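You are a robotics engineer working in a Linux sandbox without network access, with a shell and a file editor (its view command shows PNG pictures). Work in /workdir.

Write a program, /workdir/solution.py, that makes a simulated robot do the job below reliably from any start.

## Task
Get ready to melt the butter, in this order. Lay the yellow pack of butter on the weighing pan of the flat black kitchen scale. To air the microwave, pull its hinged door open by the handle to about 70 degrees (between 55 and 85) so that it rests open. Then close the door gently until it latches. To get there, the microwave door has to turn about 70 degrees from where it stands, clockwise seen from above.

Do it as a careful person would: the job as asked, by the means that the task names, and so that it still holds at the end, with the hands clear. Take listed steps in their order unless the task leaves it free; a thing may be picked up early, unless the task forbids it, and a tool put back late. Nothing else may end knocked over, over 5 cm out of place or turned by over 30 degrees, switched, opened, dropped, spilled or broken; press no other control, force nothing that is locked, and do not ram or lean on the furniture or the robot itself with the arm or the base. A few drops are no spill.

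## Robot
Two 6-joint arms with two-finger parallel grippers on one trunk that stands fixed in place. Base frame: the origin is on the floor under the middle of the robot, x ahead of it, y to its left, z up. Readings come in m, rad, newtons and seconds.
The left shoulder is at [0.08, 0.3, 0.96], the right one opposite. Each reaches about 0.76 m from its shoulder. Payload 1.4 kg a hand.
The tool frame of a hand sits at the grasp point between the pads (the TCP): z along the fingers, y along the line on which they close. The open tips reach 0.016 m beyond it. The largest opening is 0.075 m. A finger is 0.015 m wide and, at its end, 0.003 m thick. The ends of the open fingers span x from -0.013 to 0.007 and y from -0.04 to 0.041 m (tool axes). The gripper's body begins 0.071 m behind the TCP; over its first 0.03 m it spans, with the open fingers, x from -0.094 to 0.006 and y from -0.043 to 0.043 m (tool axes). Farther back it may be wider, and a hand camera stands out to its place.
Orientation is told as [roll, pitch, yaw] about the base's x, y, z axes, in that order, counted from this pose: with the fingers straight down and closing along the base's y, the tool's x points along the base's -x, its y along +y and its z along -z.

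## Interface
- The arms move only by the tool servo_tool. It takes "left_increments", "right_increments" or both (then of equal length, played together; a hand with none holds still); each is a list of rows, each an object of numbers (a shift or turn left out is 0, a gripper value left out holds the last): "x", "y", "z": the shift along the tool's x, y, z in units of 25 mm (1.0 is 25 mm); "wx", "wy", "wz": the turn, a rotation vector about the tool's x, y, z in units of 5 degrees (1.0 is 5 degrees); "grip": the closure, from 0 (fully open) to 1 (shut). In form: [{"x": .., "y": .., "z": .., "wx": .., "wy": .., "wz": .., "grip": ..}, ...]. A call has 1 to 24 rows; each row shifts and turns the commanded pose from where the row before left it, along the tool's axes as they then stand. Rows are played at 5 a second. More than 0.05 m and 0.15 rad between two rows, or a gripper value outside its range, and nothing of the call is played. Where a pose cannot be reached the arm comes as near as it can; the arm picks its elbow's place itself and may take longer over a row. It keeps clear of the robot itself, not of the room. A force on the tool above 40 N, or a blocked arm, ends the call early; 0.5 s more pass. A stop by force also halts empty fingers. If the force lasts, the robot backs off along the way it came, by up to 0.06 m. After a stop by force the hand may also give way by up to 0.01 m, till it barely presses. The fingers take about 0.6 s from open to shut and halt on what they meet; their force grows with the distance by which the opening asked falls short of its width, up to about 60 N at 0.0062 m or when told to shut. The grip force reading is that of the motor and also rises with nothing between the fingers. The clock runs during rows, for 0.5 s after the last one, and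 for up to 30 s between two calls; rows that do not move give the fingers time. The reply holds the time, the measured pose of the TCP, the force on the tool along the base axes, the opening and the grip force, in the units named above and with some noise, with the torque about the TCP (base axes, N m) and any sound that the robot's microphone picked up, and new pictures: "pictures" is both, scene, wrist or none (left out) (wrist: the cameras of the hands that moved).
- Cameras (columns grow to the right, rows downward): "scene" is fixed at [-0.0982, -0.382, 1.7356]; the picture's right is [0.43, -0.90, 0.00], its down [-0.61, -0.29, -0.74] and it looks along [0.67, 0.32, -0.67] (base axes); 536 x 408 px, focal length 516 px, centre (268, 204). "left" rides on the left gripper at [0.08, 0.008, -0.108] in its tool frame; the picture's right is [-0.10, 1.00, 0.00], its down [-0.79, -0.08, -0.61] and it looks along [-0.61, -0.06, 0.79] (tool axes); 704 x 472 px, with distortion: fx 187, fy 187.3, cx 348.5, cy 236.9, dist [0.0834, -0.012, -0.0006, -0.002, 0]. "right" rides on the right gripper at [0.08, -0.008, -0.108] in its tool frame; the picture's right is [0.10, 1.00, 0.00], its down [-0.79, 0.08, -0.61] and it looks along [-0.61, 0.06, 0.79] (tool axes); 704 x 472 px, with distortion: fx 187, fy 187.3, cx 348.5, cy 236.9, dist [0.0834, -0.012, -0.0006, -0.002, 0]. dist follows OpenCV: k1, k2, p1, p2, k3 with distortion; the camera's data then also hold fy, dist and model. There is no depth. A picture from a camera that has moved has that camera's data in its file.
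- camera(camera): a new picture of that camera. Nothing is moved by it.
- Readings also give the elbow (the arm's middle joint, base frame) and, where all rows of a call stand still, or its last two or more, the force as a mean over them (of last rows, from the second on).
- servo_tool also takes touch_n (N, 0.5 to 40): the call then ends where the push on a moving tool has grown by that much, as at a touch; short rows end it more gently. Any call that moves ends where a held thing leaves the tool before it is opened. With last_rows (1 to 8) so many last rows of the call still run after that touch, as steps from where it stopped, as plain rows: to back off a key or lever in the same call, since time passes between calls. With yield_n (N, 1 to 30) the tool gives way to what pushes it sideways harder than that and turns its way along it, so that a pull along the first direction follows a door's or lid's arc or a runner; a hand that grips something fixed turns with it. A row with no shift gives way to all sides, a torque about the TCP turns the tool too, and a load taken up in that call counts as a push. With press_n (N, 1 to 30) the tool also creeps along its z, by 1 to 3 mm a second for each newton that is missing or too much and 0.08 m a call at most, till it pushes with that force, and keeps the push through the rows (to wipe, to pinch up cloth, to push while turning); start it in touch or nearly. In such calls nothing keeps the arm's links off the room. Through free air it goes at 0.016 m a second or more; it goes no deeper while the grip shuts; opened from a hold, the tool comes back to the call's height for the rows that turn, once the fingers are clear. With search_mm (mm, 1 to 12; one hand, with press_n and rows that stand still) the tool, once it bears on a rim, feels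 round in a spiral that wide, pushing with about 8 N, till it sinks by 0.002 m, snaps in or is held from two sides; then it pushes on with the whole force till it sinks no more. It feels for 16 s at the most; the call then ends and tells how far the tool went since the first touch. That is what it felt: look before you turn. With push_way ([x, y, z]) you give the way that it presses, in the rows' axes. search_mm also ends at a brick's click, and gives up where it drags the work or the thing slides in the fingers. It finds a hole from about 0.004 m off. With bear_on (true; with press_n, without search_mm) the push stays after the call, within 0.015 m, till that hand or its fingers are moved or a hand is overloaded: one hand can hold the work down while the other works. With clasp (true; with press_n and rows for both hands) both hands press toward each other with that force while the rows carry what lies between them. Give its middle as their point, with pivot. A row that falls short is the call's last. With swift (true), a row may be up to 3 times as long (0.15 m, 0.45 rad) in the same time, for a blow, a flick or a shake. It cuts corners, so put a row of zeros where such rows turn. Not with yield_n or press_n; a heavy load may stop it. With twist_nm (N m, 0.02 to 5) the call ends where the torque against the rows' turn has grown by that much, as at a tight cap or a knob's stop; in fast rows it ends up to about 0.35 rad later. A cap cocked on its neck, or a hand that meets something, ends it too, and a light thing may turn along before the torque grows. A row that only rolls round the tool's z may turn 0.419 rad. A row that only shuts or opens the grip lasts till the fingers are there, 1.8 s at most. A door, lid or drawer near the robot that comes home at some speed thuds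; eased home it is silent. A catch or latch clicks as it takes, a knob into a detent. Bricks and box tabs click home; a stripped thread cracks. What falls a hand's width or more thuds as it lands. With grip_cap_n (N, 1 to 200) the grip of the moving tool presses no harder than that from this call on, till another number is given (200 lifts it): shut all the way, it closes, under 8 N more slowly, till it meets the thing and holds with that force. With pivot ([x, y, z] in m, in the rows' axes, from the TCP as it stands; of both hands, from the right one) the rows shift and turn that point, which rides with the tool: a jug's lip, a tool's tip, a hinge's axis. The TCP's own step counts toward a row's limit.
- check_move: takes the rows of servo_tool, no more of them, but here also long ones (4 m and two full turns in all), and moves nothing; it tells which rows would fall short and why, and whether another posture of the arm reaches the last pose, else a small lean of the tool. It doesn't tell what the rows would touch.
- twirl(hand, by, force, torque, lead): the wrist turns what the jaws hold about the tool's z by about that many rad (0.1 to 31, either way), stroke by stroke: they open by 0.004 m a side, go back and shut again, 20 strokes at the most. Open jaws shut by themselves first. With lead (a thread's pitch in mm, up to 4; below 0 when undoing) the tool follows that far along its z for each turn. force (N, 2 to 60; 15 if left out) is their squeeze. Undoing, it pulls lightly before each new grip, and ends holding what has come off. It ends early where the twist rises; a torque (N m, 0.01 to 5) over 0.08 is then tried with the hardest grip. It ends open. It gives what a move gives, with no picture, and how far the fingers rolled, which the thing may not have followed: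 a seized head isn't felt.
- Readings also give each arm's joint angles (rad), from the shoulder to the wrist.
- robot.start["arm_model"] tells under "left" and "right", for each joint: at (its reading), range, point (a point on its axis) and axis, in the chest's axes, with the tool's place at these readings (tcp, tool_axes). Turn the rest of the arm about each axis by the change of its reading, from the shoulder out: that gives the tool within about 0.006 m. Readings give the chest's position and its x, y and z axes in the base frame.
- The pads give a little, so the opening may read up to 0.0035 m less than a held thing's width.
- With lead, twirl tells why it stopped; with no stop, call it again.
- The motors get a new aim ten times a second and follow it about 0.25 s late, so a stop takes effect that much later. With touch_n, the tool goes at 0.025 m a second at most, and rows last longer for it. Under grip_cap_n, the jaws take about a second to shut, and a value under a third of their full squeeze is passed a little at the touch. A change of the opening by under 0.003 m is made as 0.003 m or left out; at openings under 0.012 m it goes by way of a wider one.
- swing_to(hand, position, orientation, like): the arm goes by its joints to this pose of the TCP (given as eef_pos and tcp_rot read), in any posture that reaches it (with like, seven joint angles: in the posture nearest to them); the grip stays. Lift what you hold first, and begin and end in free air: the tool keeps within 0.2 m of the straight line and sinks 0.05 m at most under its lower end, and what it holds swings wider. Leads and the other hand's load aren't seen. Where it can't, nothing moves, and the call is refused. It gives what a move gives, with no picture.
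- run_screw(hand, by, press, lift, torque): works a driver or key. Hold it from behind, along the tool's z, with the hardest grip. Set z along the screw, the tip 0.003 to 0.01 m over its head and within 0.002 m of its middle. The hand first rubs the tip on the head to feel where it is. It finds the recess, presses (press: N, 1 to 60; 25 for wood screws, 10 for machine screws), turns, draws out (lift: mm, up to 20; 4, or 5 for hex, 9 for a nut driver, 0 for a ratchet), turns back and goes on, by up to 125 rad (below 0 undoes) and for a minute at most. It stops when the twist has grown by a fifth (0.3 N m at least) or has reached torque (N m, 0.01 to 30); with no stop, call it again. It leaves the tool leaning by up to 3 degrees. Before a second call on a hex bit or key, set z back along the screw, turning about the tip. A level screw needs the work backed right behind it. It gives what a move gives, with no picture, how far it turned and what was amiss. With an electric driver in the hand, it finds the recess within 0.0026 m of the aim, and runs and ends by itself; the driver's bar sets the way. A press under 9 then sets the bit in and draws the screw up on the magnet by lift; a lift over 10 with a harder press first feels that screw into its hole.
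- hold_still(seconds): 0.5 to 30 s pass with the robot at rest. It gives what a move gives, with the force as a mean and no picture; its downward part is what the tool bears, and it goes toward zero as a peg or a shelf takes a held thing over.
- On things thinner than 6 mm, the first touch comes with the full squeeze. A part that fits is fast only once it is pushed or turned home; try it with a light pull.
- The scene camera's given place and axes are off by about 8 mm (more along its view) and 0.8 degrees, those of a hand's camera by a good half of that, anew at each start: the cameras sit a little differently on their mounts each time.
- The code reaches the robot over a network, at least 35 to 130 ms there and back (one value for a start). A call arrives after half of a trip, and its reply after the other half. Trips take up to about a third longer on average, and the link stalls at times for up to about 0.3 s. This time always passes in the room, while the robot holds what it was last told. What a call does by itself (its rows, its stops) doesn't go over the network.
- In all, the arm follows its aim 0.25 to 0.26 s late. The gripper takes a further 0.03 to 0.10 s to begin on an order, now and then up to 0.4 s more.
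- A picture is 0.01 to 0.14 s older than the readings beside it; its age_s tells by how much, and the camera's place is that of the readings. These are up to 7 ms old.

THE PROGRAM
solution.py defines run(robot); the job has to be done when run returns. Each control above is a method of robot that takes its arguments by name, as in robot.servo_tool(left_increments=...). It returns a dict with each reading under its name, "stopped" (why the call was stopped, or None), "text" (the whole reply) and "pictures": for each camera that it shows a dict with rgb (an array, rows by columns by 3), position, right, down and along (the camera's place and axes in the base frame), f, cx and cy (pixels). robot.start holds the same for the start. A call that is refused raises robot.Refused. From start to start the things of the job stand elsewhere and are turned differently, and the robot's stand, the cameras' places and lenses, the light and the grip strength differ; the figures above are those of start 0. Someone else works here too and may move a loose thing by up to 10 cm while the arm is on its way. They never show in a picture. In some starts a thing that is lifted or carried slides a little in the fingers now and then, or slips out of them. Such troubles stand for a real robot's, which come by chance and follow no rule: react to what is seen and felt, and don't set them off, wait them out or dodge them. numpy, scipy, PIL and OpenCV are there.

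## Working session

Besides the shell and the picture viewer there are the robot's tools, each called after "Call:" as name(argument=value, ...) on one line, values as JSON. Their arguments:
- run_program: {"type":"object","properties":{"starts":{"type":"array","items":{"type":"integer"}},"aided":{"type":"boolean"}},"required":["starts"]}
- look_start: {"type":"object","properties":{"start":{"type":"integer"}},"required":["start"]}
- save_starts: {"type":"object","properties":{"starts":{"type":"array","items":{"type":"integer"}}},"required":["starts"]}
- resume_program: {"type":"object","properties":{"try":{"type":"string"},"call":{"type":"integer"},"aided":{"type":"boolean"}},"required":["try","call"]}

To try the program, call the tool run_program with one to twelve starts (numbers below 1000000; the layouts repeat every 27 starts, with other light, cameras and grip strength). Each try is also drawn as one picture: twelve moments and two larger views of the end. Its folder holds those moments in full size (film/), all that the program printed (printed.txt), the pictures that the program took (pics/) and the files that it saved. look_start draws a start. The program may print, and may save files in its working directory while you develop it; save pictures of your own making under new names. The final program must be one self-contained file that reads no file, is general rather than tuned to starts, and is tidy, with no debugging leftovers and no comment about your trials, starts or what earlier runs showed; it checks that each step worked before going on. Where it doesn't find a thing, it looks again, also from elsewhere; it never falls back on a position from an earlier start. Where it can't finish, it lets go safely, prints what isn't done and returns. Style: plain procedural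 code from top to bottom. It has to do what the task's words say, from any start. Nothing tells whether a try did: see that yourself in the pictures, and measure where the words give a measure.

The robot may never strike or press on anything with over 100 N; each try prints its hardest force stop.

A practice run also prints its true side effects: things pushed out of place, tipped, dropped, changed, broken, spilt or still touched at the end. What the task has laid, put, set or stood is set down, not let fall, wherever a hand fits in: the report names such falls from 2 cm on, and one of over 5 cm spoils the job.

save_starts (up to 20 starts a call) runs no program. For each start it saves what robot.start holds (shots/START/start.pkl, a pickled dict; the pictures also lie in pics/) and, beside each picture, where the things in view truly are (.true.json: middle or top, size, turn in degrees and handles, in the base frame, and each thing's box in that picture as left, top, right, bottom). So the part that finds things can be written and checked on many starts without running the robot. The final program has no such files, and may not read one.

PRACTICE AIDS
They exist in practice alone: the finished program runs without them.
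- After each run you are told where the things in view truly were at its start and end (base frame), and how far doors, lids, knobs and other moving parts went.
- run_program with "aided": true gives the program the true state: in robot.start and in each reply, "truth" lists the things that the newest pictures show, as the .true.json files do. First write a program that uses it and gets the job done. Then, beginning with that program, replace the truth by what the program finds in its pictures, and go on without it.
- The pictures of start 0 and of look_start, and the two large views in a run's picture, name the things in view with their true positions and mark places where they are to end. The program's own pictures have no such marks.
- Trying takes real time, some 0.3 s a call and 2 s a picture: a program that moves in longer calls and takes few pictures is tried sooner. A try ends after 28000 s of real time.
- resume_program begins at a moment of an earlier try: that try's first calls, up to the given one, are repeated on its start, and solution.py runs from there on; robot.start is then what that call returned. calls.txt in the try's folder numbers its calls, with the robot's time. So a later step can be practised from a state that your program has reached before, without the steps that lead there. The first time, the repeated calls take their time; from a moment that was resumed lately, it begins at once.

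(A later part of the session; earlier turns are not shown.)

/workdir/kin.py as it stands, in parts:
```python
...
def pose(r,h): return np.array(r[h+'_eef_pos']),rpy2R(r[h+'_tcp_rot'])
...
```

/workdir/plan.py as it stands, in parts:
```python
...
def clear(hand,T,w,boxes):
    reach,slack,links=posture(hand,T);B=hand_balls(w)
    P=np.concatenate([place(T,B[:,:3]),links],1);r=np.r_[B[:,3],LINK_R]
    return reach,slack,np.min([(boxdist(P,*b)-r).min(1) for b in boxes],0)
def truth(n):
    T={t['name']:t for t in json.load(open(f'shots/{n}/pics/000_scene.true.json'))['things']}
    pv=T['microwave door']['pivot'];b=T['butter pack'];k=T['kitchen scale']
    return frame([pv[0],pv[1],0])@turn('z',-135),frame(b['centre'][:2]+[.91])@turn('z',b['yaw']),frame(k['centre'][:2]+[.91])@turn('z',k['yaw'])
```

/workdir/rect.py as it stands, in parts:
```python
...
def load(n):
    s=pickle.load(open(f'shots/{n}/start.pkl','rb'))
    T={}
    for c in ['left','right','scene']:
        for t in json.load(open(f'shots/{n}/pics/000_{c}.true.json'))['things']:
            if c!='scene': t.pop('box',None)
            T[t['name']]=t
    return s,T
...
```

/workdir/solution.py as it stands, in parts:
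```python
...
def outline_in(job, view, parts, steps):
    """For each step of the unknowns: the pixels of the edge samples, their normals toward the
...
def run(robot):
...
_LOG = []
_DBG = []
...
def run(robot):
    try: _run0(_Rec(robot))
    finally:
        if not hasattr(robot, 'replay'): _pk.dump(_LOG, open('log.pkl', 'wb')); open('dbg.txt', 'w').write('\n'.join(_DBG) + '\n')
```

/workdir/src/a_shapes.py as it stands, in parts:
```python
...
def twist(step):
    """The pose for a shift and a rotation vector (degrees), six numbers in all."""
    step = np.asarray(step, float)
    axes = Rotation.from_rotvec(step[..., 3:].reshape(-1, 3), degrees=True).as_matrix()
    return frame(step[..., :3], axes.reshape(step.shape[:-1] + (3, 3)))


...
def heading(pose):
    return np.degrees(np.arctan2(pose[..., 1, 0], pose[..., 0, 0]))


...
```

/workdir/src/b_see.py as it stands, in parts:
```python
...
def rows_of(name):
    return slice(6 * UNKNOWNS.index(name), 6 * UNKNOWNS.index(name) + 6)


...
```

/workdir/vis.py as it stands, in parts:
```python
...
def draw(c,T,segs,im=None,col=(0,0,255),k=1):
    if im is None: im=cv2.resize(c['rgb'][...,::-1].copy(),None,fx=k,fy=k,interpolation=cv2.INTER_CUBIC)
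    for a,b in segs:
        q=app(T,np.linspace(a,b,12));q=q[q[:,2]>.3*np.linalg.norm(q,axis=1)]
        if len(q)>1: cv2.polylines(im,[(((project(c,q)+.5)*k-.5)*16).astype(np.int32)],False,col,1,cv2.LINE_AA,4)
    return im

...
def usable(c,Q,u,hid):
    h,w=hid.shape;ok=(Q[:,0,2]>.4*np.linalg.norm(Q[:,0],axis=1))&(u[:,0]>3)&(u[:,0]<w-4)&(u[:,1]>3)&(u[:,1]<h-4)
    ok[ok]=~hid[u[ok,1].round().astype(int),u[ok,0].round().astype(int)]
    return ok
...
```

```bash
cd /workdir; cat src/c_move.py; cat src/x_survey.py; cat src/dev.py; cat replay.py
```

```text
# ---------------------------------------------------------------- reach and clearance

def posture(hand, poses):
    """For tool poses: the reach to spare, the least turn left in a joint, and points on the arm."""
    up = np.array([0, 0, 1.0])
    side, forward = poses[:, :3, 0], poses[:, :3, 2]
    wrist = poses[:, :3, 3] - OFFSET * side - HAND * forward
    out = (wrist - SHOULDER[hand]) * (1, 1, 0)
    out /= norm(out, axis=1, keepdims=True)

    def raised(angle):
        return np.cos(angle)[:, None] * out + np.sin(angle)[:, None] * up

    pitch = np.arctan2(forward[:, 2], (forward * out).sum(1))
    swing = np.arcsin(np.clip((forward * np.cross(up, out)).sum(1), -1, 1))
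    under = raised(pitch - np.pi / 2)
    roll = np.arctan2((side * np.cross(forward, under)).sum(1), (side * under).sum(1))
    shoulder, bend = SHOULDER[hand] + 0.02 * out, wrist - WRIST * raised(pitch)
    span = bend - shoulder
    length = norm(span, axis=1)
    fold = np.arccos(np.clip((length ** 2 - UPPER_ARM ** 2 - FOREARM ** 2) / (2 * UPPER_ARM * FOREARM), -1, 1))
    lift = (np.arctan2(span[:, 2], (span * out).sum(1))
            + np.arctan2(FOREARM * np.sin(fold), UPPER_ARM + FOREARM * np.cos(fold)))
    elbow = shoulder + UPPER_ARM * raised(lift)
    slack = np.min([1.536 - abs(lift - fold - pitch - 0.24), 1.536 - abs(swing), 2.059 - abs(roll),
                    2.81 - fold, 3.1 - lift, lift + 0.48], 0)
    links = [(shoulder + elbow) / 2, *np.linspace(elbow, bend, 6), wrist, wrist - 0.055 * under]
    return UPPER_ARM + FOREARM - length, slack, np.stack(links, 1)


def room_for(job, hand, poses, balls, boxes):
    """For true tool poses: the gap to the nearest box, and the reach to spare (both in metres;
    a joint near its stop counts as little reach)."""
    shape, poses = poses.shape[:-2], poses.reshape(-1, 4, 4)
    reach, slack, links = posture(hand, poses @ inv(job.pose[hand]))
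    reach = np.minimum(reach, 0.15 * slack)
    near = reach > -0.02
    centres = np.concatenate([place(poses[near], balls[:, :3]), links[near]], 1).reshape(-1, 3)
    least = np.full(len(centres), 1.0)
    for pose, low, high in boxes:
        local = place(inv(pose), centres).T
        beyond = np.maximum(np.array(low)[:, None] - local, local - np.array(high)[:, None])
        least = np.minimum(least, norm(np.maximum(beyond, 0), axis=0) + np.minimum(beyond.max(0), 0))
    radii = np.append(balls[:, 3], LINK_RADII)
    gap = np.full(len(poses), -0.05)
    gap[near] = (least.reshape(-1, len(radii)) - radii).min(1)
    return gap.reshape(shape), reach.reshape(shape)


def strain(gap, reach, wanted):
    """A cost that grows as the gap falls under the wanted one, or the reach runs out."""
    return ((np.maximum(wanted - gap, 0) / 0.004) ** 2 + (np.maximum(0.02 - reach, 0) / 0.012) ** 2
            + 100 * ((gap < 0) | (reach < 0)))


def laden(job, hand):
    """The balls of a hand as it is, with the butter if it holds that."""
    balls = hand_balls(job.reading[hand + "_width"])
    if job.held is None:
        return balls
    return np.vstack([balls, np.column_stack([place(job.held, BUTTER_BALLS[:, :3]), BUTTER_BALLS[:, 3]])])


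# ---------------------------------------------------------------- moving

def play(job, hand, rows, **options):
    """Play rows, and tell whether they ran to their end."""
    before = tool(job, hand)
    for first in range(0, len(rows), 24):
        job.reading = job.robot.servo_tool(**{hand + "_increments": rows[first:first + 24]}, **options)
        job.heard += job.reading["text"]
        if job.reading["stopped"]:
            break
    distance, angle = apart(before, tool(job, hand))
    doubt(job, hand, np.sqrt(min(1, distance / 0.15 + angle / 40)) * np.array([.0025] * 3 + [.35] * 3))
    if job.held is not None:
        job.pose["butter"] = tool(job, hand) @ job.held
    return not job.reading["stopped"]


def follow(job, hand, goals, speed=0.1, **options):
    """Move the true tool through the goals on straight lines."""
    rows, last = [], read_tool(job, hand)
    for goal in goals:
        goal = goal @ inv(job.pose[hand])
        distance, angle = apart(last, goal)
        for pose in between(last, goal, int(max(5 * distance / speed, angle / (50 * speed))) + 1):
            step = untwist(inv(last) @ pose) / ([0.025] * 3 + [5] * 3)
            rows.append(dict(zip(("x", "y", "z", "wx", "wy", "wz"), step.tolist())))
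            last = pose
    return play(job, hand, rows, **options)


def settle(job, hand, goal, within=0.002):
    """The soft joints stop short of their aim: make up for it in small moves."""
    for _ in range(4):
        distance, angle = apart(tool(job, hand), goal)
        if distance < within and angle < 1.5:
            return True
        if not follow(job, hand, [goal], 0.04):
            return False
    return apart(tool(job, hand), goal)[0] < 3 * within


def set_opening(job, hand, width, **options):
    play(job, hand, [{"grip": float(1 - width / OPEN)}, {}, {}], **options)
    return job.reading[hand + "_width"]


def travel(job, hand, goal):
    """Go to the goal by two waypoints that keep the arm clear. The butter is carried low and level."""
    start, carrying = tool(job, hand), job.held is not None
    balls, boxes = laden(job, hand), solids(job, ["butter"] if carrying else [])
    end_gaps, end_reach = room_for(job, hand, np.array([start, goal]), balls, boxes)
    spread = np.array([.05, .05, .002, 0, 0, 15] if carrying else [.05, .05, .05, 10, 10, 15])
    plain, detour = between(start, goal, 3)[:2], np.zeros((1, 2, 6))
    for scatter, count in ((0, 1), (1, 60), (1, 60), (.5, 60), (.5, 60), (.25, 60)):
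        detours = np.vstack([detour, detour + scatter * spread * job.rng.normal(size=(count, 2, 6))])
        ways = frame(plain[:, :3, 3]) @ twist(detours) @ frame(axes=plain[:, :3, :3])
        stops = np.concatenate([np.broadcast_to(start, (len(ways), 1, 4, 4)), ways,
                                np.broadcast_to(goal, (len(ways), 1, 4, 4))], 1)
        path = between(stops[:, :-1], stops[:, 1:], 8).reshape(len(ways), -1, 4, 4)
        gap, reach = room_for(job, hand, path, balls, boxes)
        wanted = np.min([end_gaps[0] + 0.15 * apart(start, path)[0], end_gaps[1] + 0.15 * apart(goal, path)[0]], 0)
        lack = np.maximum(np.minimum(wanted, 0.014 if carrying else 0.04) - gap, min(0.015, *end_reach) - reach).max(1)
        best = np.argmin(40 * np.maximum(lack, 0) + 0.05 * ((detours / np.maximum(spread, 1e-6)) ** 2).sum((1, 2)) ** 0.5)
        detour = detours[best:best + 1]
        if lack[best] < 0.002:
            break
    job.last_travel = lack[best], gap[best].min(), reach[best].min(), end_gaps
    if gap[best].min() < min(0.004, *(end_gaps - 0.003)) or reach[best].min() < min(0, *end_reach) - 0.002:
        raise RuntimeError(f"the {hand} arm has no clear way")
    return follow(job, hand, [*ways[best], goal], 0.07 if carrying else 0.12) and settle(job, hand, goal, 0.005)


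def run(robot):
    job = new_job(robot); job.heard = ''
    start = tool(job, 'right')
    follow(job, 'right', [shift(z=max(0, 1.0 - start[2, 3])) @ start, shift(.37, -.3, 1.14) @ aim(0, 75)])
    look(job, 'right', 'microwave')
    follow(job, 'right', [shift(.38, -.33, 1.09) @ aim(0, 30)])
    look(job, 'right', 'scale', 'butter')
    look(job, 'scene', 'scale', 'butter')


# ================================================================ development only
import pickle as _pk, time as _tm
np.set_printoptions(precision=4, suppress=True, linewidth=200)
_LOG = []
_DBG = []
def _p(*a): _DBG.append(' '.join(map(str, a)))
class _Rec:
    def __init__(s, r): s._r = r; s.start = r.start; s.Refused = r.Refused; _LOG.append(('start', {}, r.start))
    def __getattr__(s, k):
        f = getattr(s._r, k)
        def g(**kw):
            r = f(**kw); _LOG.append((k, kw, r))
            if k == 'servo_tool' and 'pictures' not in kw:
                h = 'left' if 'left_increments' in kw else 'right'
                t = r['text']; snd = [l for l in t.split('\n') if not l.startswith(('time', 'left', 'right', 'chest'))]
                _p('  #%d t%.1f %s %drows' % (len(_LOG) - 1, r['time'], h, len(kw[h + '_increments'])), np.array(r[h + '_eef_pos']), 'F', r[h + '_force'], 'w', r[h + '_width'], r[h + '_grip_force'], r['stopped'] or '', *snd)
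            return r
        return g
_fit0 = fit
def _fmt(job, n):
    P = pose_of(job, n)
    if n in ('right', 'left'): return '%s err %s %s mount %s' % (n, (untwist(job.pose[n])[:3] * 1000).round(1), untwist(job.pose[n])[3:].round(1), (untwist(job.pose[n + ' camera'])[:3] * 1000).round(1))
    if n == 'door': return 'door %.1f' % door_angle(job)
    return '%s %s %.1f' % (n, P[:3, 3], heading(P)) + (' tilt %.0f' % np.degrees(np.arccos(min(1, P[2, 2]))) if n == 'butter' else '')
def fit(job, view, parts, count=1000):
    t = _tm.time(); ok = _fit0(job, view, parts, count)
    _p('  #%d fit %s %s %d/%d chi %.0f %.1fs' % (len(_LOG) - 1, view.name, 'ok' if ok else 'NO', job.last_fit[1], job.last_fit[0], job.last_fit[2], _tm.time() - t), *[_fmt(job, n) for n in parts], _fmt(job, view.name) if 'microwave' in parts and view.name != 'scene' else '')
    return ok
_run0 = run
def run(robot):
    try: _run0(_Rec(robot))
    finally:
        if not hasattr(robot, 'replay'): _pk.dump(_LOG, open('log.pkl', 'wb')); open('dbg.txt', 'w').write('\n'.join(_DBG) + '\n')
"""replay a logged run through the present solution.py (open loop)"""
import pickle,sys,importlib,time
import solution as S
class Done(Exception): pass
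class R:
    replay=True
    class Refused(Exception): pass
    def __init__(s,log): s.log=log;s.i=0;s.start=log[0][2]
    def __getattr__(s,k):
        def g(**kw):
            s.i+=1
            if s.i>=len(s.log): raise Done()
            return s.log[s.i][2]
        return g
if __name__=='__main__':
    for d in sys.argv[1:]:
        S._DBG.clear();S._LOG.clear();print(d)
        try: S.run(R(pickle.load(open(d+'/log.pkl','rb'))))
        except Done: pass
        finally: print('\n'.join(S._DBG))
```

```bash
cd /workdir; sed -i "s/if not hasattr(robot, 'replay'):/if type(robot).__name__ != 'R':/" src/dev.py; cat src/a_shapes.py src/b_see.py src/c_move.py src/x_survey.py src/dev.py > solution.py; cat runs/005_start1/printed.txt; cat runs/005_start1/calls.txt; cat plan.py; cat t6.py; nproc
```

```text
1 4.0 s servo_tool
2 4.8 s servo_tool
3 8.5 s servo_tool
4 9.2 s servo_tool
5 11.0 s camera
import numpy as np,itertools,json,pickle
from scipy.spatial.transform import Rotation
inv=np.linalg.inv
def frame(p=(0,0,0),R=np.eye(3)):
    p,R=np.asarray(p,float),np.asarray(R,float)
    T=np.zeros(np.broadcast_shapes(p.shape[:-1],R.shape[:-2])+(4,4));T[...,:3,:3]=R;T[...,:3,3]=p;T[...,3,3]=1;return T
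def turn(axis,deg):
    a=np.radians(np.asarray(deg,float))
    return frame(R=Rotation.from_rotvec(a.reshape(-1,1)*np.eye(3)['xyz'.index(axis)]).as_matrix().reshape(a.shape+(3,3)))
def place(T,X): return X@np.swapaxes(T[...,:3,:3],-1,-2)+T[...,None,:3,3]
DOWN=turn('y',180)
UP,FORE,WR,HAND,OFF=0.264,0.2522,0.0740,0.1665,0.044
def posture(hand,T):
    s=1 if hand=='right' else -1
    base=np.array([.06,-.3*s,.96]);up=np.array([0,0,1.])
    x,z=T[:,:3,0],T[:,:3,2]
    W=T[:,:3,3]-OFF*x-HAND*z;d=W-base
    a=np.arctan2(d[:,1],d[:,0]);er=np.stack([np.cos(a),np.sin(a),0*a],1);el=np.cross(up,er)
    def dirn(e): return np.cos(e)[:,None]*er+np.sin(e)[:,None]*up
    e3=np.arctan2(z[:,2],(z*er).sum(1));dv=np.arcsin((z*el).sum(1).clip(-1,1))
    r=(d*er).sum(1)-.02-WR*np.cos(e3);hh=d[:,2]-WR*np.sin(e3);L=np.hypot(r,hh)
    b=np.arccos(np.clip((L*L-UP*UP-FORE*FORE)/(2*UP*FORE),-1,1))
    e1=np.arctan2(hh,r)+np.arctan2(FORE*np.sin(b),UP+FORE*np.cos(b))
    x0=dirn(e3-np.pi/2);ro=np.arctan2((x*np.cross(z,x0)).sum(1),(x*x0).sum(1))
    q4=e1-b-e3-.2402
    slack=np.min([1.536-abs(q4),1.536-abs(dv),2.059-abs(ro),2.81-b,3.1-e1,e1+.48],0)
    S=base+.02*er;E=S+UP*dirn(e1);P=W-WR*dirn(e3)
    links=np.stack([(S+E)/2,E]+[E+(P-E)*k for k in(.2,.4,.6,.8,1)]+[W,W-.055*x0],1)
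    return UP+FORE-L,slack,links
LINK_R=np.array([.045,.06,.055,.05,.045,.04,.045,.04,.035])
def hand_balls(w):
    B=[[.087,0,-.117,.022],[.05,0,-.12,.012],[.015,0,-.122,.012],[-.044,0,-.12,.034]]
    for x in(-.006,-.044,-.082):
        for y in(-.031,0,.031): B.append([x,y,-.086,.016])
    for s in(-1,1):
        for z,far,th in((.013,-.004,.003),(0,-.016,.0035),(-.012,-.024,.005),(-.026,-.033,.008),(-.042,-.05,.011),(-.062,-.094,.0125)):
            for x in np.linspace(far+th,.007-th,int((.007-far)/(2.5*th))+1): B.append([x,s*(w/2+th),z,th])
    return np.array(B)
def boxdist(P,T,lo,hi):
    q=place(inv(T),P.reshape(-1,3)).reshape(P.shape);d=np.maximum(np.array(lo)-q,q-np.array(hi))
    return np.linalg.norm(np.maximum(d,0),axis=-1)+np.minimum(d.max(-1),0)
ROOM=[((-.1,-.198,0),(2,.5,.91)),((-.1,-.26,0),(2,0,.85)),((-1,-2,0),(-.073,1,2)),((-.005,.03,.9),(.486,.4,1.2)),((.374,-.004,.9),(.486,.1,1.2)),((.41,-.024,1.045),(.453,0,1.089)),((-.1,-2,1.18),(.19,-.48,1.5)),((-.1,.08,1.36),(1,.5,2))]
DOOR=[((-.005,0,.92),(.372,.03,1.2))]
BAR=[((.34,-.045,.975),(.354,-.031,1.147)),((.342,-.04,.985),(.352,0,.997)),((.342,-.04,1.125),(.352,0,1.137))]
def clear(hand,T,w,boxes):
    reach,slack,links=posture(hand,T);B=hand_balls(w)
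    P=np.concatenate([place(T,B[:,:3]),links],1);r=np.r_[B[:,3],LINK_R]
    return reach,slack,np.min([(boxdist(P,*b)-r).min(1) for b in boxes],0)
def truth(n):
    T={t['name']:t for t in json.load(open(f'shots/{n}/pics/000_scene.true.json'))['things']}
    pv=T['microwave door']['pivot'];b=T['butter pack'];k=T['kitchen scale']
    return frame([pv[0],pv[1],0])@turn('z',-135),frame(b['centre'][:2]+[.91])@turn('z',b['yaw']),frame(k['centre'][:2]+[.91])@turn('z',k['yaw'])
from plan import *
import time
np.set_printoptions(precision=3,suppress=True,linewidth=200)
G=np.array(list(itertools.product([0,180],np.arange(-20,61,5),[-20,-15,-10,-5,0,5,10,15,20],[-.03,-.02,-.01,0,.01],[.024,.029])))
K=turn('z',G[:,0])@frame(np.stack([G[:,3],0*G[:,3],G[:,4]],1))@turn('x',G[:,2])@turn('y',-G[:,1])@DOWN
for n in range(27):
    M,B,S=truth(n);t=time.time()
    boxes=[(M,*b) for b in ROOM+DOOR+BAR]+[(S,(-.085,-.11,0),(.085,.11,.02))]
    T=B@K
    reach,slack,_=posture('right',T);ok=(reach>.004)&(slack>.08)
    gap=np.full(len(T),-1.);gap[ok]=clear('right',T[ok],.075,boxes)[2]
    cost=abs(G[:,2])/10+(G[:,3]/.015)**2+(G[:,4]-.024)*50+np.maximum(.012-gap,0)*400+np.maximum(.02-reach,0)*40+((G[:,1]-35)/40)**2
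    i=np.argmin(cost);b=(inv(M)@B)
    print(n,'M',b[:2,3],'%4.0f'%(np.degrees(np.arctan2(b[1,0],b[0,0]))%180),G[i],'reach %.3f slack %.2f gap %.3f cost %.1f'%(reach[i],slack[i],gap[i],cost[i]),ok.sum())
2
```

Call:
run_program(starts=[1,11,8])

```text
start 1: the program ran to its end; ended at 11 s after 5 calls; force stops 0; side effects: none; picture: runs/006_start1/film.png
truly, at the start (base frame, m): butter pack middle [0.495, -0.352, 0.93], turned -58.0 degrees; kitchen scale pan top [0.465, -0.519, 0.928], turned -135.0 degrees; microwave door middle [0.786, -0.184, 1.061], turned to 0.0 degrees (shut 0.0, open 100.0); kitchen scale tare button middle [0.353, -0.484, 0.929], slid to -0.0 (shut 0.0, open 0.002); kitchen scale middle [0.453, -0.506, 0.919], turned -135.0 degrees; oven mode dial middle [0.71, 0.053, 0.816], turned to 0.0 degrees (shut 0.0, open 270.0); oven temperature dial middle [0.47, -0.187, 0.816], turned to -0.0 degrees (shut 0.0, open 260.0); oven door middle [0.611, -0.088, 0.53], turned to -0.0 degrees (shut 0.0, open 88.0); microwave start button middle [0.586, -0.361, 0.959], slid to -0.0 (shut 0.0, open 0.002); microwave time dial middle [0.595, -0.339, 1.067], turned to -0.0 degrees (shut 0.0, open 330.0)
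truly, at the end (base frame, m): butter pack middle [0.495, -0.352, 0.93], turned -58.0 degrees; kitchen scale pan top [0.465, -0.519, 0.928], turned -135.0 degrees; microwave door middle [0.786, -0.184, 1.061], turned to 0.0 degrees (shut 0.0, open 100.0); microwave time dial middle [0.595, -0.339, 1.067], turned to -0.0 degrees (shut 0.0, open 330.0); kitchen scale tare button middle [0.353, -0.484, 0.929], slid to -0.0 (shut 0.0, open 0.002); microwave start button middle [0.586, -0.361, 0.959], slid to -0.0 (shut 0.0, open 0.002); kitchen scale middle [0.453, -0.506, 0.919], turned -135.0 degrees; microwave stop button middle [0.617, -0.33, 0.959], slid to -0.0 (shut 0.0, open 0.002); oven mode dial middle [0.71, 0.053, 0.816], turned to 0.0 degrees (shut 0.0, open 270.0); oven temperature dial middle [0.47, -0.187, 0.816], turned to -0.0 degrees (shut 0.0, open 260.0); oven door middle [0.611, -0.088, 0.53], turned to -0.0 degrees (shut 0.0, open 88.0)
truly, parts that move: microwave door turns from 0 (shut) to 100 (open) degrees: 0 at the start, 0 to 0 on the way, 0 at the end; kitchen scale tare button slides from 0 (shut) to 2 (open) mm: -0 at the start, -0 to -0 on the way, -0 at the end; oven mode dial turns from 0 (shut) to 270 (open) degrees: 0 at the start, 0 to 0 on the way, 0 at the end; oven temperature dial turns from 0 (shut) to 260 (open) degrees: -0 at the start, -0 to -0 on the way, -0 at the end; oven door turns from 0 (shut) to 88 (open) degrees: -0 at the start, -0 to -0 on the way, -0 at the end; microwave start button slides from 0 (shut) to 2 (open) mm: -0 at the start, -0 to -0 on the way, -0 at the end; microwave time dial turns from 0 (shut) to 330 (open) degrees: -0 at the start, -0 to -0 on the way, -0 at the end; microwave stop button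 slides from 0 (shut) to 2 (open) mm: -0 at the start, -0 to -0 on the way, -0 at the end

start 11: the program ran to its end; ended at 12 s after 5 calls; force stops 0; side effects: none; picture: runs/006_start11/film.png
truly, at the start (base frame, m): butter pack middle [0.544, -0.25, 0.93], turned -143.0 degrees; kitchen scale pan top [0.634, -0.421, 0.928], turned -135.0 degrees; microwave door middle [0.963, -0.078, 1.061], turned to 0.0 degrees (shut 0.0, open 100.0); kitchen scale middle [0.621, -0.409, 0.919], turned -135.0 degrees; oven temperature dial middle [0.647, -0.081, 0.816], turned to -0.0 degrees (shut 0.0, open 260.0)
truly, at the end (base frame, m): butter pack middle [0.544, -0.25, 0.93], turned -143.0 degrees; kitchen scale pan top [0.634, -0.421, 0.928], turned -135.0 degrees; microwave door middle [0.963, -0.078, 1.061], turned to 0.0 degrees (shut 0.0, open 100.0); kitchen scale tare button middle [0.521, -0.387, 0.929], slid to -0.0 (shut 0.0, open 0.002); kitchen scale middle [0.621, -0.409, 0.919], turned -135.0 degrees; microwave time dial middle [0.772, -0.233, 1.067], turned to -0.0 degrees (shut 0.0, open 330.0); microwave start button middle [0.763, -0.255, 0.959], slid to -0.0 (shut 0.0, open 0.002); microwave stop button middle [0.794, -0.224, 0.959], slid to -0.0 (shut 0.0, open 0.002)
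truly, parts that move: microwave door turns from 0 (shut) to 100 (open) degrees: 0 at the start, 0 to 0 on the way, 0 at the end; oven temperature dial turns from 0 (shut) to 260 (open) degrees: -0 at the start, -0 to -0 on the way, -0 at the end; microwave time dial turns from 0 (shut) to 330 (open) degrees: -0 at the start, -0 to -0 on the way, -0 at the end; microwave start button slides from 0 (shut) to 2 (open) mm: -0 at the start, -0 to -0 on the way, -0 at the end; microwave stop button slides from 0 (shut) to 2 (open) mm: -0 at the start, -0 to -0 on the way, -0 at the end; kitchen scale tare button slides from 0 (shut) to 2 (open) mm: -0 at the start, -0 to -0 on the way, -0 at the end

start 8: the program ran to its end; ended at 12 s after 5 calls; force stops 0; side effects: none; picture: runs/006_start8/film.png
truly, at the start (base frame, m): butter pack middle [0.629, -0.158, 0.93], turned 36.0 degrees; kitchen scale pan top [0.554, -0.501, 0.928], turned -135.0 degrees; microwave door middle [0.822, -0.219, 1.061], turned to 0.0 degrees (shut 0.0, open 100.0); kitchen scale tare button middle [0.441, -0.467, 0.929], slid to -0.0 (shut 0.0, open 0.002); oven temperature dial middle [0.505, -0.222, 0.816], turned to -0.0 degrees (shut 0.0, open 260.0); kitchen scale middle [0.541, -0.489, 0.919], turned -135.0 degrees; microwave start button middle [0.622, -0.396, 0.959], slid to -0.0 (shut 0.0, open 0.002); microwave time dial middle [0.631, -0.374, 1.067], turned to -0.0 degrees (shut 0.0, open 330.0); salt shaker middle [0.291, 0.425, 1.254], turned -45.0 degrees; pepper mill middle [0.351, 0.379, 1.3], turned -45.0 degrees
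truly, at the end (base frame, m): butter pack middle [0.629, -0.158, 0.93], turned 36.0 degrees; kitchen scale pan top [0.554, -0.501, 0.928], turned -135.0 degrees; microwave door middle [0.822, -0.219, 1.061], turned to 0.0 degrees (shut 0.0, open 100.0); kitchen scale tare button middle [0.441, -0.467, 0.929], slid to -0.0 (shut 0.0, open 0.002); microwave time dial middle [0.631, -0.374, 1.067], turned to -0.0 degrees (shut 0.0, open 330.0); microwave start button middle [0.622, -0.396, 0.959], slid to -0.0 (shut 0.0, open 0.002); kitchen scale middle [0.541, -0.489, 0.919], turned -135.0 degrees; microwave stop button middle [0.653, -0.365, 0.959], slid to -0.0 (shut 0.0, open 0.002); oven temperature dial middle [0.505, -0.222, 0.816], turned to -0.0 degrees (shut 0.0, open 260.0); salt shaker middle [0.291, 0.425, 1.254], turned -45.0 degrees; pepper mill middle [0.351, 0.379, 1.3], turned -45.0 degrees
truly, parts that move: microwave door turns from 0 (shut) to 100 (open) degrees: 0 at the start, 0 to 0 on the way, 0 at the end; kitchen scale tare button slides from 0 (shut) to 2 (open) mm: -0 at the start, -0 to -0 on the way, -0 at the end; oven temperature dial turns from 0 (shut) to 260 (open) degrees: -0 at the start, -0 to -0 on the way, -0 at the end; microwave start button slides from 0 (shut) to 2 (open) mm: -0 at the start, -0 to -0 on the way, -0 at the end; microwave time dial turns from 0 (shut) to 330 (open) degrees: -0 at the start, -0 to -0 on the way, -0 at the end; microwave stop button slides from 0 (shut) to 2 (open) mm: -0 at the start, -0 to -0 on the way, -0 at the end
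```

```bash
cd /workdir; ls runs/006_start1; cat runs/006_*/dbg.txt; python -c "
from plan import *
for n in (1,11,8):
    M,B,S=truth(n);print(n,M[:3,3],B[:3,3],S[:3,3])"
```

```text
calls.txt
dbg.txt
film
film.png
log.pkl
pics
printed.txt
solution.py
  #1 t4.0 right 17rows [ 0.3696 -0.2988  1.139 ] F [0.1, -1.0, -0.3] w 0.0749 0.0 
  #2 fit right NO 45/54 chi 7 0.2s right err [0. 0. 0.] [0. 0. 0.] mount [0. 0. 0.] 
  #2 fit right ok 130/130 chi 8 0.7s microwave [ 0.9201 -0.0493  0.001 ] -136.0 door -0.0 right err [ 7.2 -0.2  2.3] [-1.1  2.1  5.3] mount [-0.  -2.1 -0.7]
  #3 t8.1 right 9rows [ 0.3852 -0.3279  1.0958] F [-4.2, 1.0, -5.4] w 0.0749 0.1 
  #4 fit right ok 53/54 chi 7 0.2s right err [7.  0.4 2.3] [-1.5  2.1  5. ] mount [-4.3 -0.3 -6.7] 
  #4 fit right ok 77/86 chi 3 0.5s microwave [ 0.901  -0.0402  0.001 ] -134.5 door -0.0 right err [ 7.8  1.8 -3.7] [-2.7  1.8  4.6] mount [-4.3 -0.2 -7. ]
  #4 fit right ok 59/68 chi 0 0.5s scale [ 0.4488 -0.5068  0.9104] -134.2 
  #4 fit right ok 64/64 chi 5 0.5s butter [ 0.4923 -0.3524  0.9083] -56.9 tilt 0 
  #5 fit scene ok 140/140 chi 4 0.6s microwave [ 0.9029 -0.0428  0.001 ] -134.9 door 0.0 
  #5 fit scene ok 66/74 chi 0 0.3s scale [ 0.447  -0.5089  0.9109] -135.3 
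  #5 fit scene ok 41/64 chi 1 0.3s butter [ 0.4902 -0.3537  0.9082] -59.1 tilt 0 
  #1 t4.8 right 21rows [ 0.3689 -0.3007  1.1396] F [1.5, -2.7, 2.7] w 0.0749 0.0 
  #2 fit right ok 54/54 chi 2 0.2s right err [0. 0. 0.] [-0. -0. -0.] mount [-0.2  3.2  1.9] 
  #2 fit right ok 129/129 chi 6 0.7s microwave [ 1.091   0.0545 -0.0002] -135.8 door -0.0 right err [-1.3 -0.6 -1.5] [0.2 0.2 0.6] mount [-0.2  3.2  1.9]
  #3 t9.0 right 9rows [ 0.3808 -0.3268  1.0875] F [-2.2, 1.6, -2.9] w 0.0749 0.0 
  #4 fit right ok 53/54 chi 1 0.2s right err [-1.3 -0.6 -1.5] [0.3 0.2 0.5] mount [-0.3  3.2  2.1] 
  #4 fit right ok 50/52 chi 0 0.5s microwave [ 1.0892  0.0592 -0.0002] -135.3 door -0.0 right err [-1.1 -0.  -1.2] [-0.2  0.1  0.3] mount [-0.3  3.2  2.1]
  #4 fit right ok 66/67 chi 17 0.6s scale [ 0.6209 -0.4151  0.9095] -135.2 
  #4 fit right ok 64/64 chi 4 0.6s butter [ 0.5438 -0.2549  0.909 ] -143.9 tilt 0 
  #5 fit scene ok 140/140 chi 4 0.4s microwave [ 1.0864  0.0541 -0.0002] -135.3 door 0.0 
  #5 fit scene ok 70/70 chi 0 0.3s scale [ 0.6184 -0.4183  0.9097] -135.7 
  #5 fit scene ok 55/64 chi 1 0.4s butter [ 0.5454 -0.2586  0.9093] -143.7 tilt 0 
  #1 t4.9 right 21rows [ 0.3697 -0.3003  1.1394] F [2.1, 0.4, 3.7] w 0.075 0.1 
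  #2 fit right ok 54/54 chi 8 0.2s right err [-0.  0.  0.] [-0. -0. -0.] mount [ 2.8 -7.6  1.4] 
  #2 fit right ok 130/132 chi 2 0.7s microwave [ 0.9542 -0.0995 -0.0001] -137.0 door -0.0 right err [-0.6 -0.2 -0.2] [ 0.1 -0.7  2.1] mount [ 2.8 -7.6  1.4]
  #3 t9.5 right 10rows [ 0.3794 -0.3271  1.0906] F [-1.8, 1.1, -2.2] w 0.075 0.0 
  #4 fit right ok 54/54 chi 0 0.2s right err [-0.5 -0.2 -0.2] [ 0.2 -0.7  2.1] mount [ 2.7 -7.6  1.6] 
  #4 fit right ok 93/93 chi 2 0.4s microwave [ 0.9424 -0.077  -0.0003] -134.6 door -0.0 right err [ 0.8 -2.6 -2.2] [-2.3 -0.9  1.5] mount [ 2.7 -7.6  1.6]
  #4 fit right ok 65/74 chi 1 0.5s scale [ 0.5444 -0.4926  0.9094] -134.1 
  #4 fit right ok 33/48 chi 4 0.6s butter [ 0.627  -0.1641  0.9101] -150.8 tilt 0 
  #5 fit scene ok 87/100 chi 2 0.8s microwave [ 0.9414 -0.0778  0.0001] -134.7 door 0.0 
  #5 fit scene ok 74/74 chi 1 0.4s scale [ 0.5425 -0.4895  0.9094] -134.1 
  #5 fit scene NO 26/64 chi 1 0.2s butter [ 0.6275 -0.1627  0.9101] -151.0 tilt 0 
  #5 fit scene NO 35/64 chi 4 0.7s butter [ 0.6045 -0.1821  0.91  ] -134.7 tilt 0 
  #5 fit scene NO 37/64 chi 3 0.7s butter [ 0.6045 -0.1821  0.91  ] -134.7 tilt 0 
  #5 fit scene NO 33/64 chi 1 1.1s butter [ 0.6425 -0.1522  0.91  ] -134.7 tilt 0 
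  #5 fit scene NO 37/64 chi 2 0.7s butter [ 0.6425 -0.1522  0.91  ] -134.7 tilt 0 
  #5 fit scene NO 18/64 chi 0 0.5s butter [ 0.5664 -0.212   0.91  ] -134.7 tilt 0 
  #5 fit scene NO 35/64 chi 15 0.6s butter [ 0.5664 -0.212   0.91  ] -134.7 tilt 0 
1 [ 0.909 -0.042  0.   ] [ 0.495 -0.352  0.91 ] [ 0.453 -0.506  0.91 ]
11 [1.085 0.064 0.   ] [ 0.544 -0.25   0.91 ] [ 0.621 -0.409  0.91 ]
8 [ 0.944 -0.077  0.   ] [ 0.629 -0.158  0.91 ] [ 0.541 -0.489  0.91 ]
```

```bash
cd /workdir; ls runs/006_start8/pics; cat mont.py; cat vis.py | head -60
```

```text
000_left.json
000_left.png
000_right.json
000_right.png
000_scene.json
000_scene.png
002_right.json
002_right.png
005_right.json
005_right.png
006_scene.json
006_scene.png
import sys,cv2,numpy as np,os
def mont(files,out,cols=2,scale=1.0):
    ims=[]
    for f in files:
        im=cv2.imread(f) if isinstance(f,str) else f
        c=np.zeros((472,704,3),np.uint8)
        if im.shape[0]>472 or im.shape[1]>704:
            k=min(472/im.shape[0],704/im.shape[1]);im=cv2.resize(im,None,fx=k,fy=k,interpolation=cv2.INTER_AREA)
        c[:im.shape[0],:im.shape[1]]=im
        if isinstance(f,str): cv2.putText(c,'/'.join(f.split('/')[-3:]).replace('/pics',''),(4,14),0,.5,(0,0,255),1)
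        ims.append(c)
    while len(ims)%cols: ims.append(np.zeros_like(ims[0]))
    m=np.vstack([np.hstack(ims[i:i+cols]) for i in range(0,len(ims),cols)])
    cv2.imwrite(out,cv2.resize(m,None,fx=scale,fy=scale,interpolation=cv2.INTER_AREA))
if __name__=='__main__':
    mont(sys.argv[4:],sys.argv[1],int(sys.argv[2]),float(sys.argv[3]))
import numpy as np,cv2,json,pickle
from scipy.spatial.transform import Rotation as Ro
from scipy.ndimage import map_coordinates
from scipy.optimize import least_squares
def rz(a): return Ro.from_euler('z',a).as_matrix()
def frame(p,R):
    T=np.eye(4);T[:3,:3]=R;T[:3,3]=p;return T
def app(T,X): return X@T[:3,:3].T+T[:3,3]
inv=np.linalg.inv
def camT(c): return frame(c['position'],Ro.from_matrix(np.stack([c['right'],c['down'],c['along']],1)).as_matrix())
def project(c,q):
    z=np.maximum(q[...,2],1e-3);x=q[...,0]/z;y=q[...,1]/z;r=x*x+y*y
    k1,k2,p1,p2,k3=c.get('dist',np.zeros(5));rr=np.minimum(r,5)
    g=1+rr*(k1+rr*(k2+rr*k3))
    return np.stack([c['f']*(x*g+2*p1*x*y+p2*(rr+2*x*x))+c['cx'],c.get('fy',c['f'])*(y*g+p1*(rr+2*y*y)+2*p2*x*y)+c['cy']],-1)-.5
def rect(x0,x1,z0,z1,y=0):
    P=np.array([[x0,y,z0],[x1,y,z0],[x1,y,z1],[x0,y,z1]]);return [(P[i],P[(i+1)%4]) for i in range(4)]
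def loadpic(f):
    c=json.load(open(f[:-4]+'.json'));c['rgb']=cv2.imread(f)[...,::-1];return c
def draw(c,T,segs,im=None,col=(0,0,255),k=1):
    if im is None: im=cv2.resize(c['rgb'][...,::-1].copy(),None,fx=k,fy=k,interpolation=cv2.INTER_CUBIC)
    for a,b in segs:
        q=app(T,np.linspace(a,b,12));q=q[q[:,2]>.3*np.linalg.norm(q,axis=1)]
        if len(q)>1: cv2.polylines(im,[(((project(c,q)+.5)*k-.5)*16).astype(np.int32)],False,col,1,cv2.LINE_AA,4)
    return im

def twist(x): return frame(x[:3],Ro.from_rotvec(x[3:6]).as_matrix())
def untw(T): return np.r_[T[:3,3],Ro.from_matrix(T[:3,:3]).as_rotvec()]
def outline(P,step,closed=True,sign=1):
    """samples (n,3,3): point, point ahead, point on dark side; for polygon with dark inside"""
    P=np.array(P,float);c=P.mean(0);out=[]
    for a,b in zip(P,np.roll(P,-1,0)):
        out.append(edge(a,b,sign*(c-(a+b)/2),step))
    return np.concatenate(out)
def edge(a,b,dark,step,n=None):
    a=np.array(a,float);b=np.array(b,float);dark=np.array(dark,float);L=np.linalg.norm(b-a);n=n or max(2,int(round(L/step)))
    X=a+((np.arange(n)+1)/(n+1))[:,None]*(b-a)
    return np.stack([X,X+(b-a)/L*1e-3,X+dark/np.linalg.norm(dark)*1e-3],1)
def panel(x0,x1,z0,z1,y,step): return outline([[x0,y,z0],[x1,y,z0],[x1,y,z1],[x0,y,z1]],step)
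def loggray(c): return np.log(c['rgb'].astype(np.float32).mean(2)+20)
def normals(c,Q):
    u=project(c,Q);t=u[:,1]-u[:,0];t/=np.linalg.norm(t,axis=1,keepdims=True)+1e-12
    n=np.stack([-t[:,1],t[:,0]],1);n*=np.sign(((u[:,2]-u[:,0])*n).sum(1))[:,None]
    return u[:,0],t,n
def search(img,u,t,n,rng):
    s=np.arange(-rng-1,rng+1.01,.5)
    P=u[:,None,None]+s[None,:,None,None]*n[:,None,None]+np.array([-1,0,1])[None,None,:,None]*t[:,None,None]
    v=map_coordinates(img,[P[...,1],P[...,0]],order=1,mode='nearest').mean(2)
    g=v[:,:-4]-v[:,4:];s=s[2:-2]
    k=np.argmax(g*np.exp(-.5*(s/rng)**2),1);i=np.arange(len(u))
    k=np.clip(k,1,len(s)-2)
    for _ in range(2): k=np.clip(k+np.argmax(np.stack([g[i,k-1],g[i,k],g[i,k+1]],1),1)-1,1,len(s)-2)
    a,b,d=g[i,k-1],g[i,k],g[i,k+1]
    return s[k]+.5*np.clip(.5*(a-d)/np.minimum(a-2*b+d,-1e-6),-1,1),b
def hidden(c,side):
    m=np.zeros(c['rgb'].shape[:2],np.uint8)
    P=np.array([[296,207],[305,210],[300,303],[388,325],[388,218],[402,215],[490,312],[450,365],[450,395],[412,430],[412,472],[258,472],[258,420],[222,390],[184,318],[215,265]])
    if side=='left': P=np.stack([700-P[:,0],P[:,1]],1)
    cv2.fillPoly(m,[P],1);return cv2.dilate(m,np.ones((15,15)))>0
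def usable(c,Q,u,hid):
```

```bash
cd /workdir; cat > replay.py <<'E'
"""replay a logged run through the present solution.py (open loop); overlays go to tmp/ov_*.png"""
import pickle,sys,importlib,time,os,glob
import numpy as np,cv2
import solution as S
class Done(Exception): pass
class R:
    class Refused(Exception): pass
    def __init__(s,log): s.log=log;s.i=0;s.start=log[0][2]
    def __getattr__(s,k):
        def g(**kw):
            s.i+=1
            if s.i>=len(s.log): raise Done()
            return s.log[s.i][2]
        return g
_ph=S.photograph;_look=S.look;last={}
def ph(job,c):
    v=_ph(job,c);last['v']=v;last['i']=len(S._LOG)-1;return v
def look(job,c,*n,**k):
    ok=_look(job,c,*n,**k);v=last['v'];K=2
    im=cv2.resize(np.clip(v.rgb[...,::-1],0,255).astype(np.uint8),None,fx=K,fy=K,interpolation=cv2.INTER_CUBIC)
    for name,E in {**S.FRONT,**S.OUTLINES}.items():
        if name in job.found:
            px,_,sh=S.outline_in(job,v,{name:E},np.zeros((1,len(job.cov))))
            for p in px[0][sh[0]]:
                if abs(p).max()<3000: cv2.circle(im,tuple((((p+.5)*K-.5)*16).astype(int).tolist()),20,(0,0,255),-1,cv2.LINE_AA,4)
    if v.name!='scene': im=im[::-1,::-1].copy()
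    cv2.imwrite('tmp/ov_%s_%03d.png'%(last['d'],last['i']),im)
    return ok
S.photograph=ph;S.look=look
if __name__=='__main__':
    for d in sys.argv[1:]:
        S._DBG.clear();S._LOG.clear();print(d);last['d']=os.path.basename(d.rstrip('/'))
        try: S.run(R(pickle.load(open(d+'/log.pkl','rb'))))
        except Done: pass
        finally: print('\n'.join(S._DBG))
E
python replay.py runs/006_start8 >/dev/null; ls tmp/ov*
```

```text
tmp/ov_006_start8_002.png
tmp/ov_006_start8_004.png
tmp/ov_006_start8_005.png
```

View /workdir/tmp/ov_006_start8_004.png

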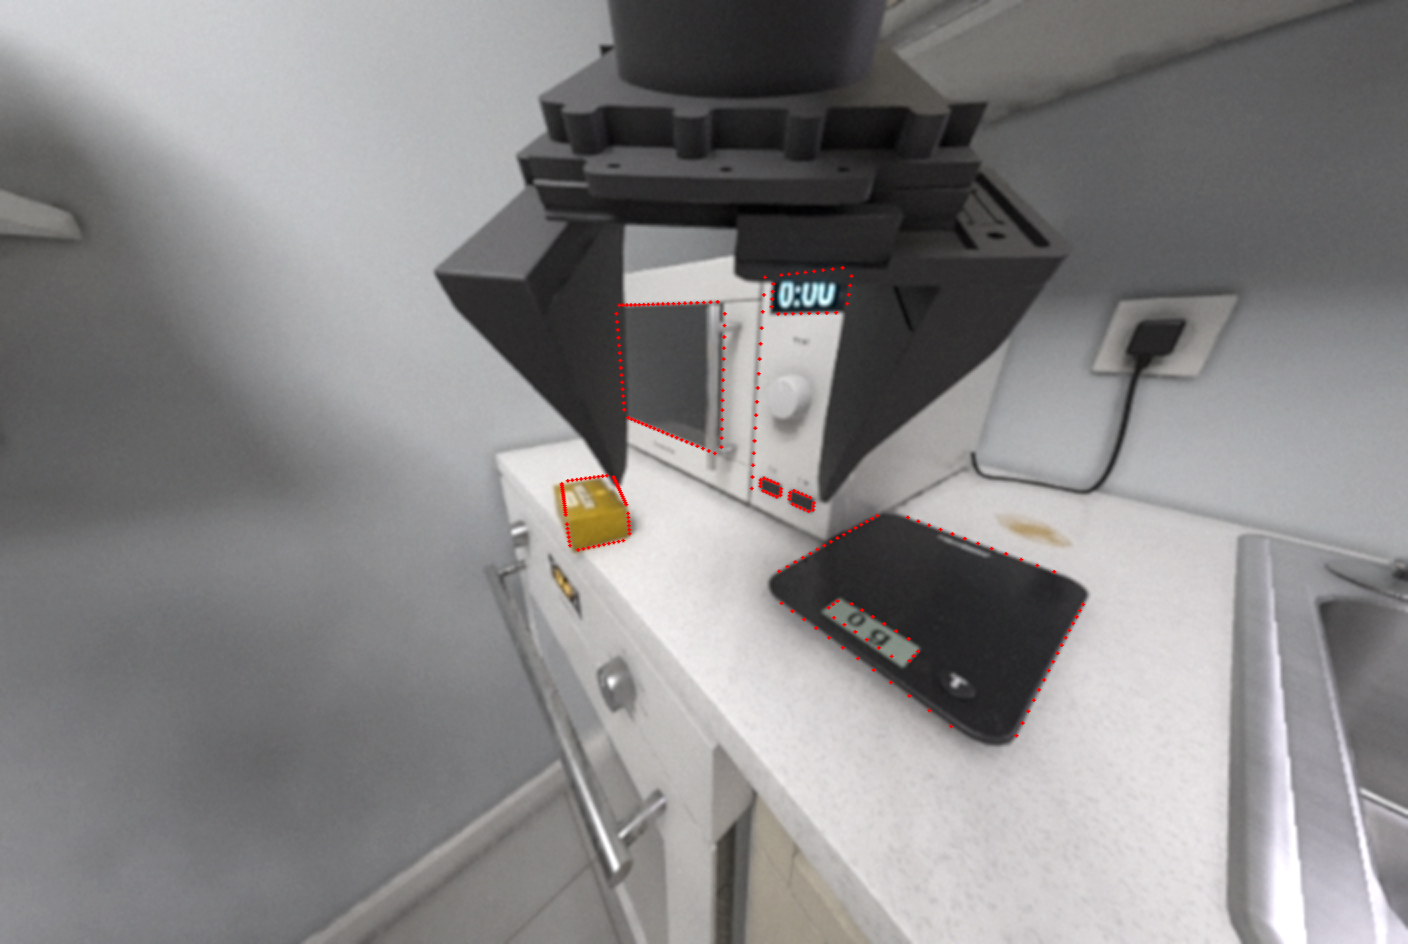

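```bash
cd /workdir; cat > t8.py <<'E'
import replay,pickle,numpy as np,cv2
S=replay.S
log=pickle.load(open('runs/006_start8/log.pkl','rb'))[:5]
replay.last['d']='x'
J={}
nj=S.new_job
def new_job(r): J['j']=nj(r);return J['j']
S.new_job=new_job
try:S.run(replay.R(log))
except replay.Done:pass
job=J['j'];v=replay.last['v']
px,n,sh=S.outline_in(job,v,{'butter':S.BUTTER_EDGES},np.zeros((1,54)))
c=px[0].mean(0).astype(int);K=8
y=np.clip(v.yellow*200+40,0,255).astype(np.uint8)
im=np.dstack([y,y,y*v.clear]);sl=np.s_[c[1]-40:c[1]+40,c[0]-40:c[0]+40]
im=cv2.resize(im[sl],None,fx=K,fy=K,interpolation=cv2.INTER_NEAREST)
for p in px[0][sh[0]]: cv2.circle(im,tuple(((p-c+40+.5)*K).astype(int).tolist()),2,(0,0,255),-1)
cv2.imwrite('tmp/a.png',np.hstack([im,cv2.resize(np.clip(v.rgb,0,255).astype(np.uint8)[sl][...,::-1],None,fx=K,fy=K,interpolation=cv2.INTER_NEAREST)])[::-1,::-1])
E
python t8.py
```

```text
(no output)
```

View /workdir/tmp/a.png

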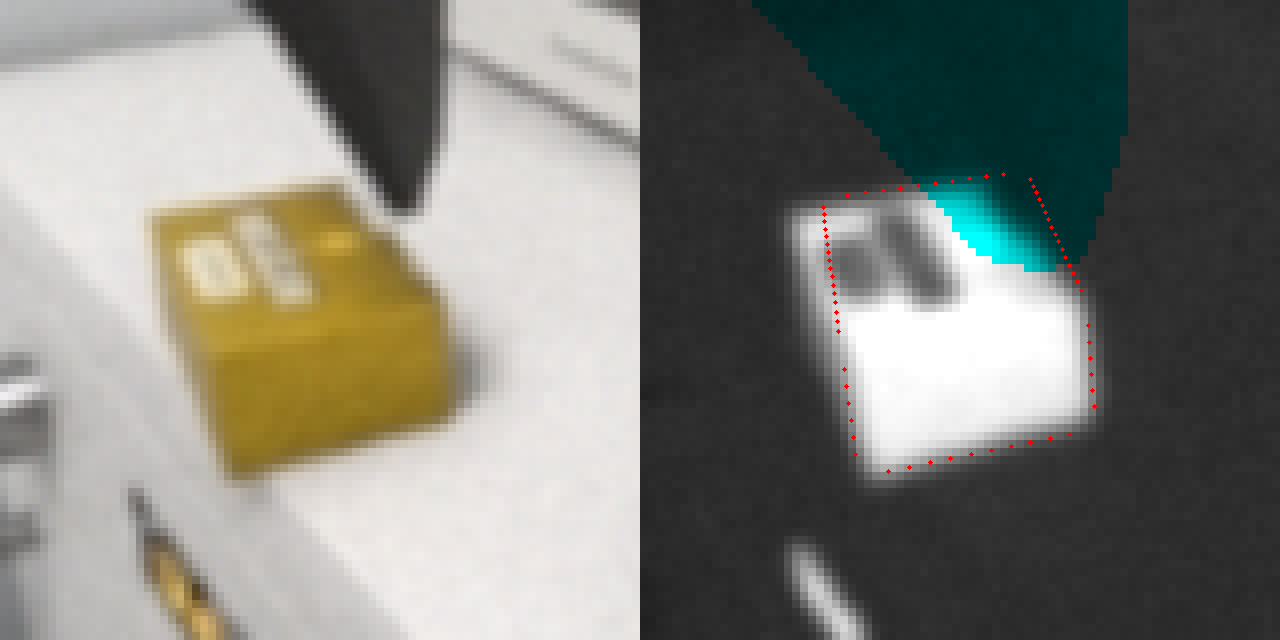

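```bash
cd /workdir; cat > t8.py <<'E'
import replay,pickle,numpy as np,cv2
S=replay.S
log=pickle.load(open('runs/006_start8/log.pkl','rb'))[:5]
replay.last['d']='x'
ff=S.fine_fit
def fine(job,view,parts,image,basis,draw,usable):
    r=ff(job,view,parts,image,basis,draw,usable)
    if 'butter' in parts:
        f=lambda d:(lambda P:(P[:3,3],round(S.heading(P),1)))(job.pose['butter']@S.twist(basis[S.rows_of('butter')]@d))
        print(f(draw),'->',f(r[0]),r[2].sum(),r[3].sum(),usable.sum(),round(r[0]@r[0],1), round(draw@draw,1))
    return r
S.fine_fit=fine
try:S.run(replay.R(log))
except replay.Done:pass
E
python t8.py
```

```text
(array([ 0.6013, -0.1783,  0.91  ]), np.float64(-134.7)) -> (array([ 0.6254, -0.1603,  0.9101]), np.float64(-145.9)) 54 29 115 4.4 0.0
(array([ 0.6242, -0.1635,  0.9068]), np.float64(-146.0)) -> (array([ 0.627 , -0.1641,  0.9101]), np.float64(-150.8)) 48 33 107 4.3 43.7
(array([ 0.6263, -0.1636,  0.9072]), np.float64(-142.5)) -> (array([ 0.624 , -0.1574,  0.9103]), np.float64(-140.7)) 48 31 106 4.6 44.2
(array([ 0.6235, -0.1634,  0.9071]), np.float64(-142.5)) -> (array([ 0.624 , -0.1574,  0.9103]), np.float64(-140.7)) 49 31 108 4.6 45.6
```

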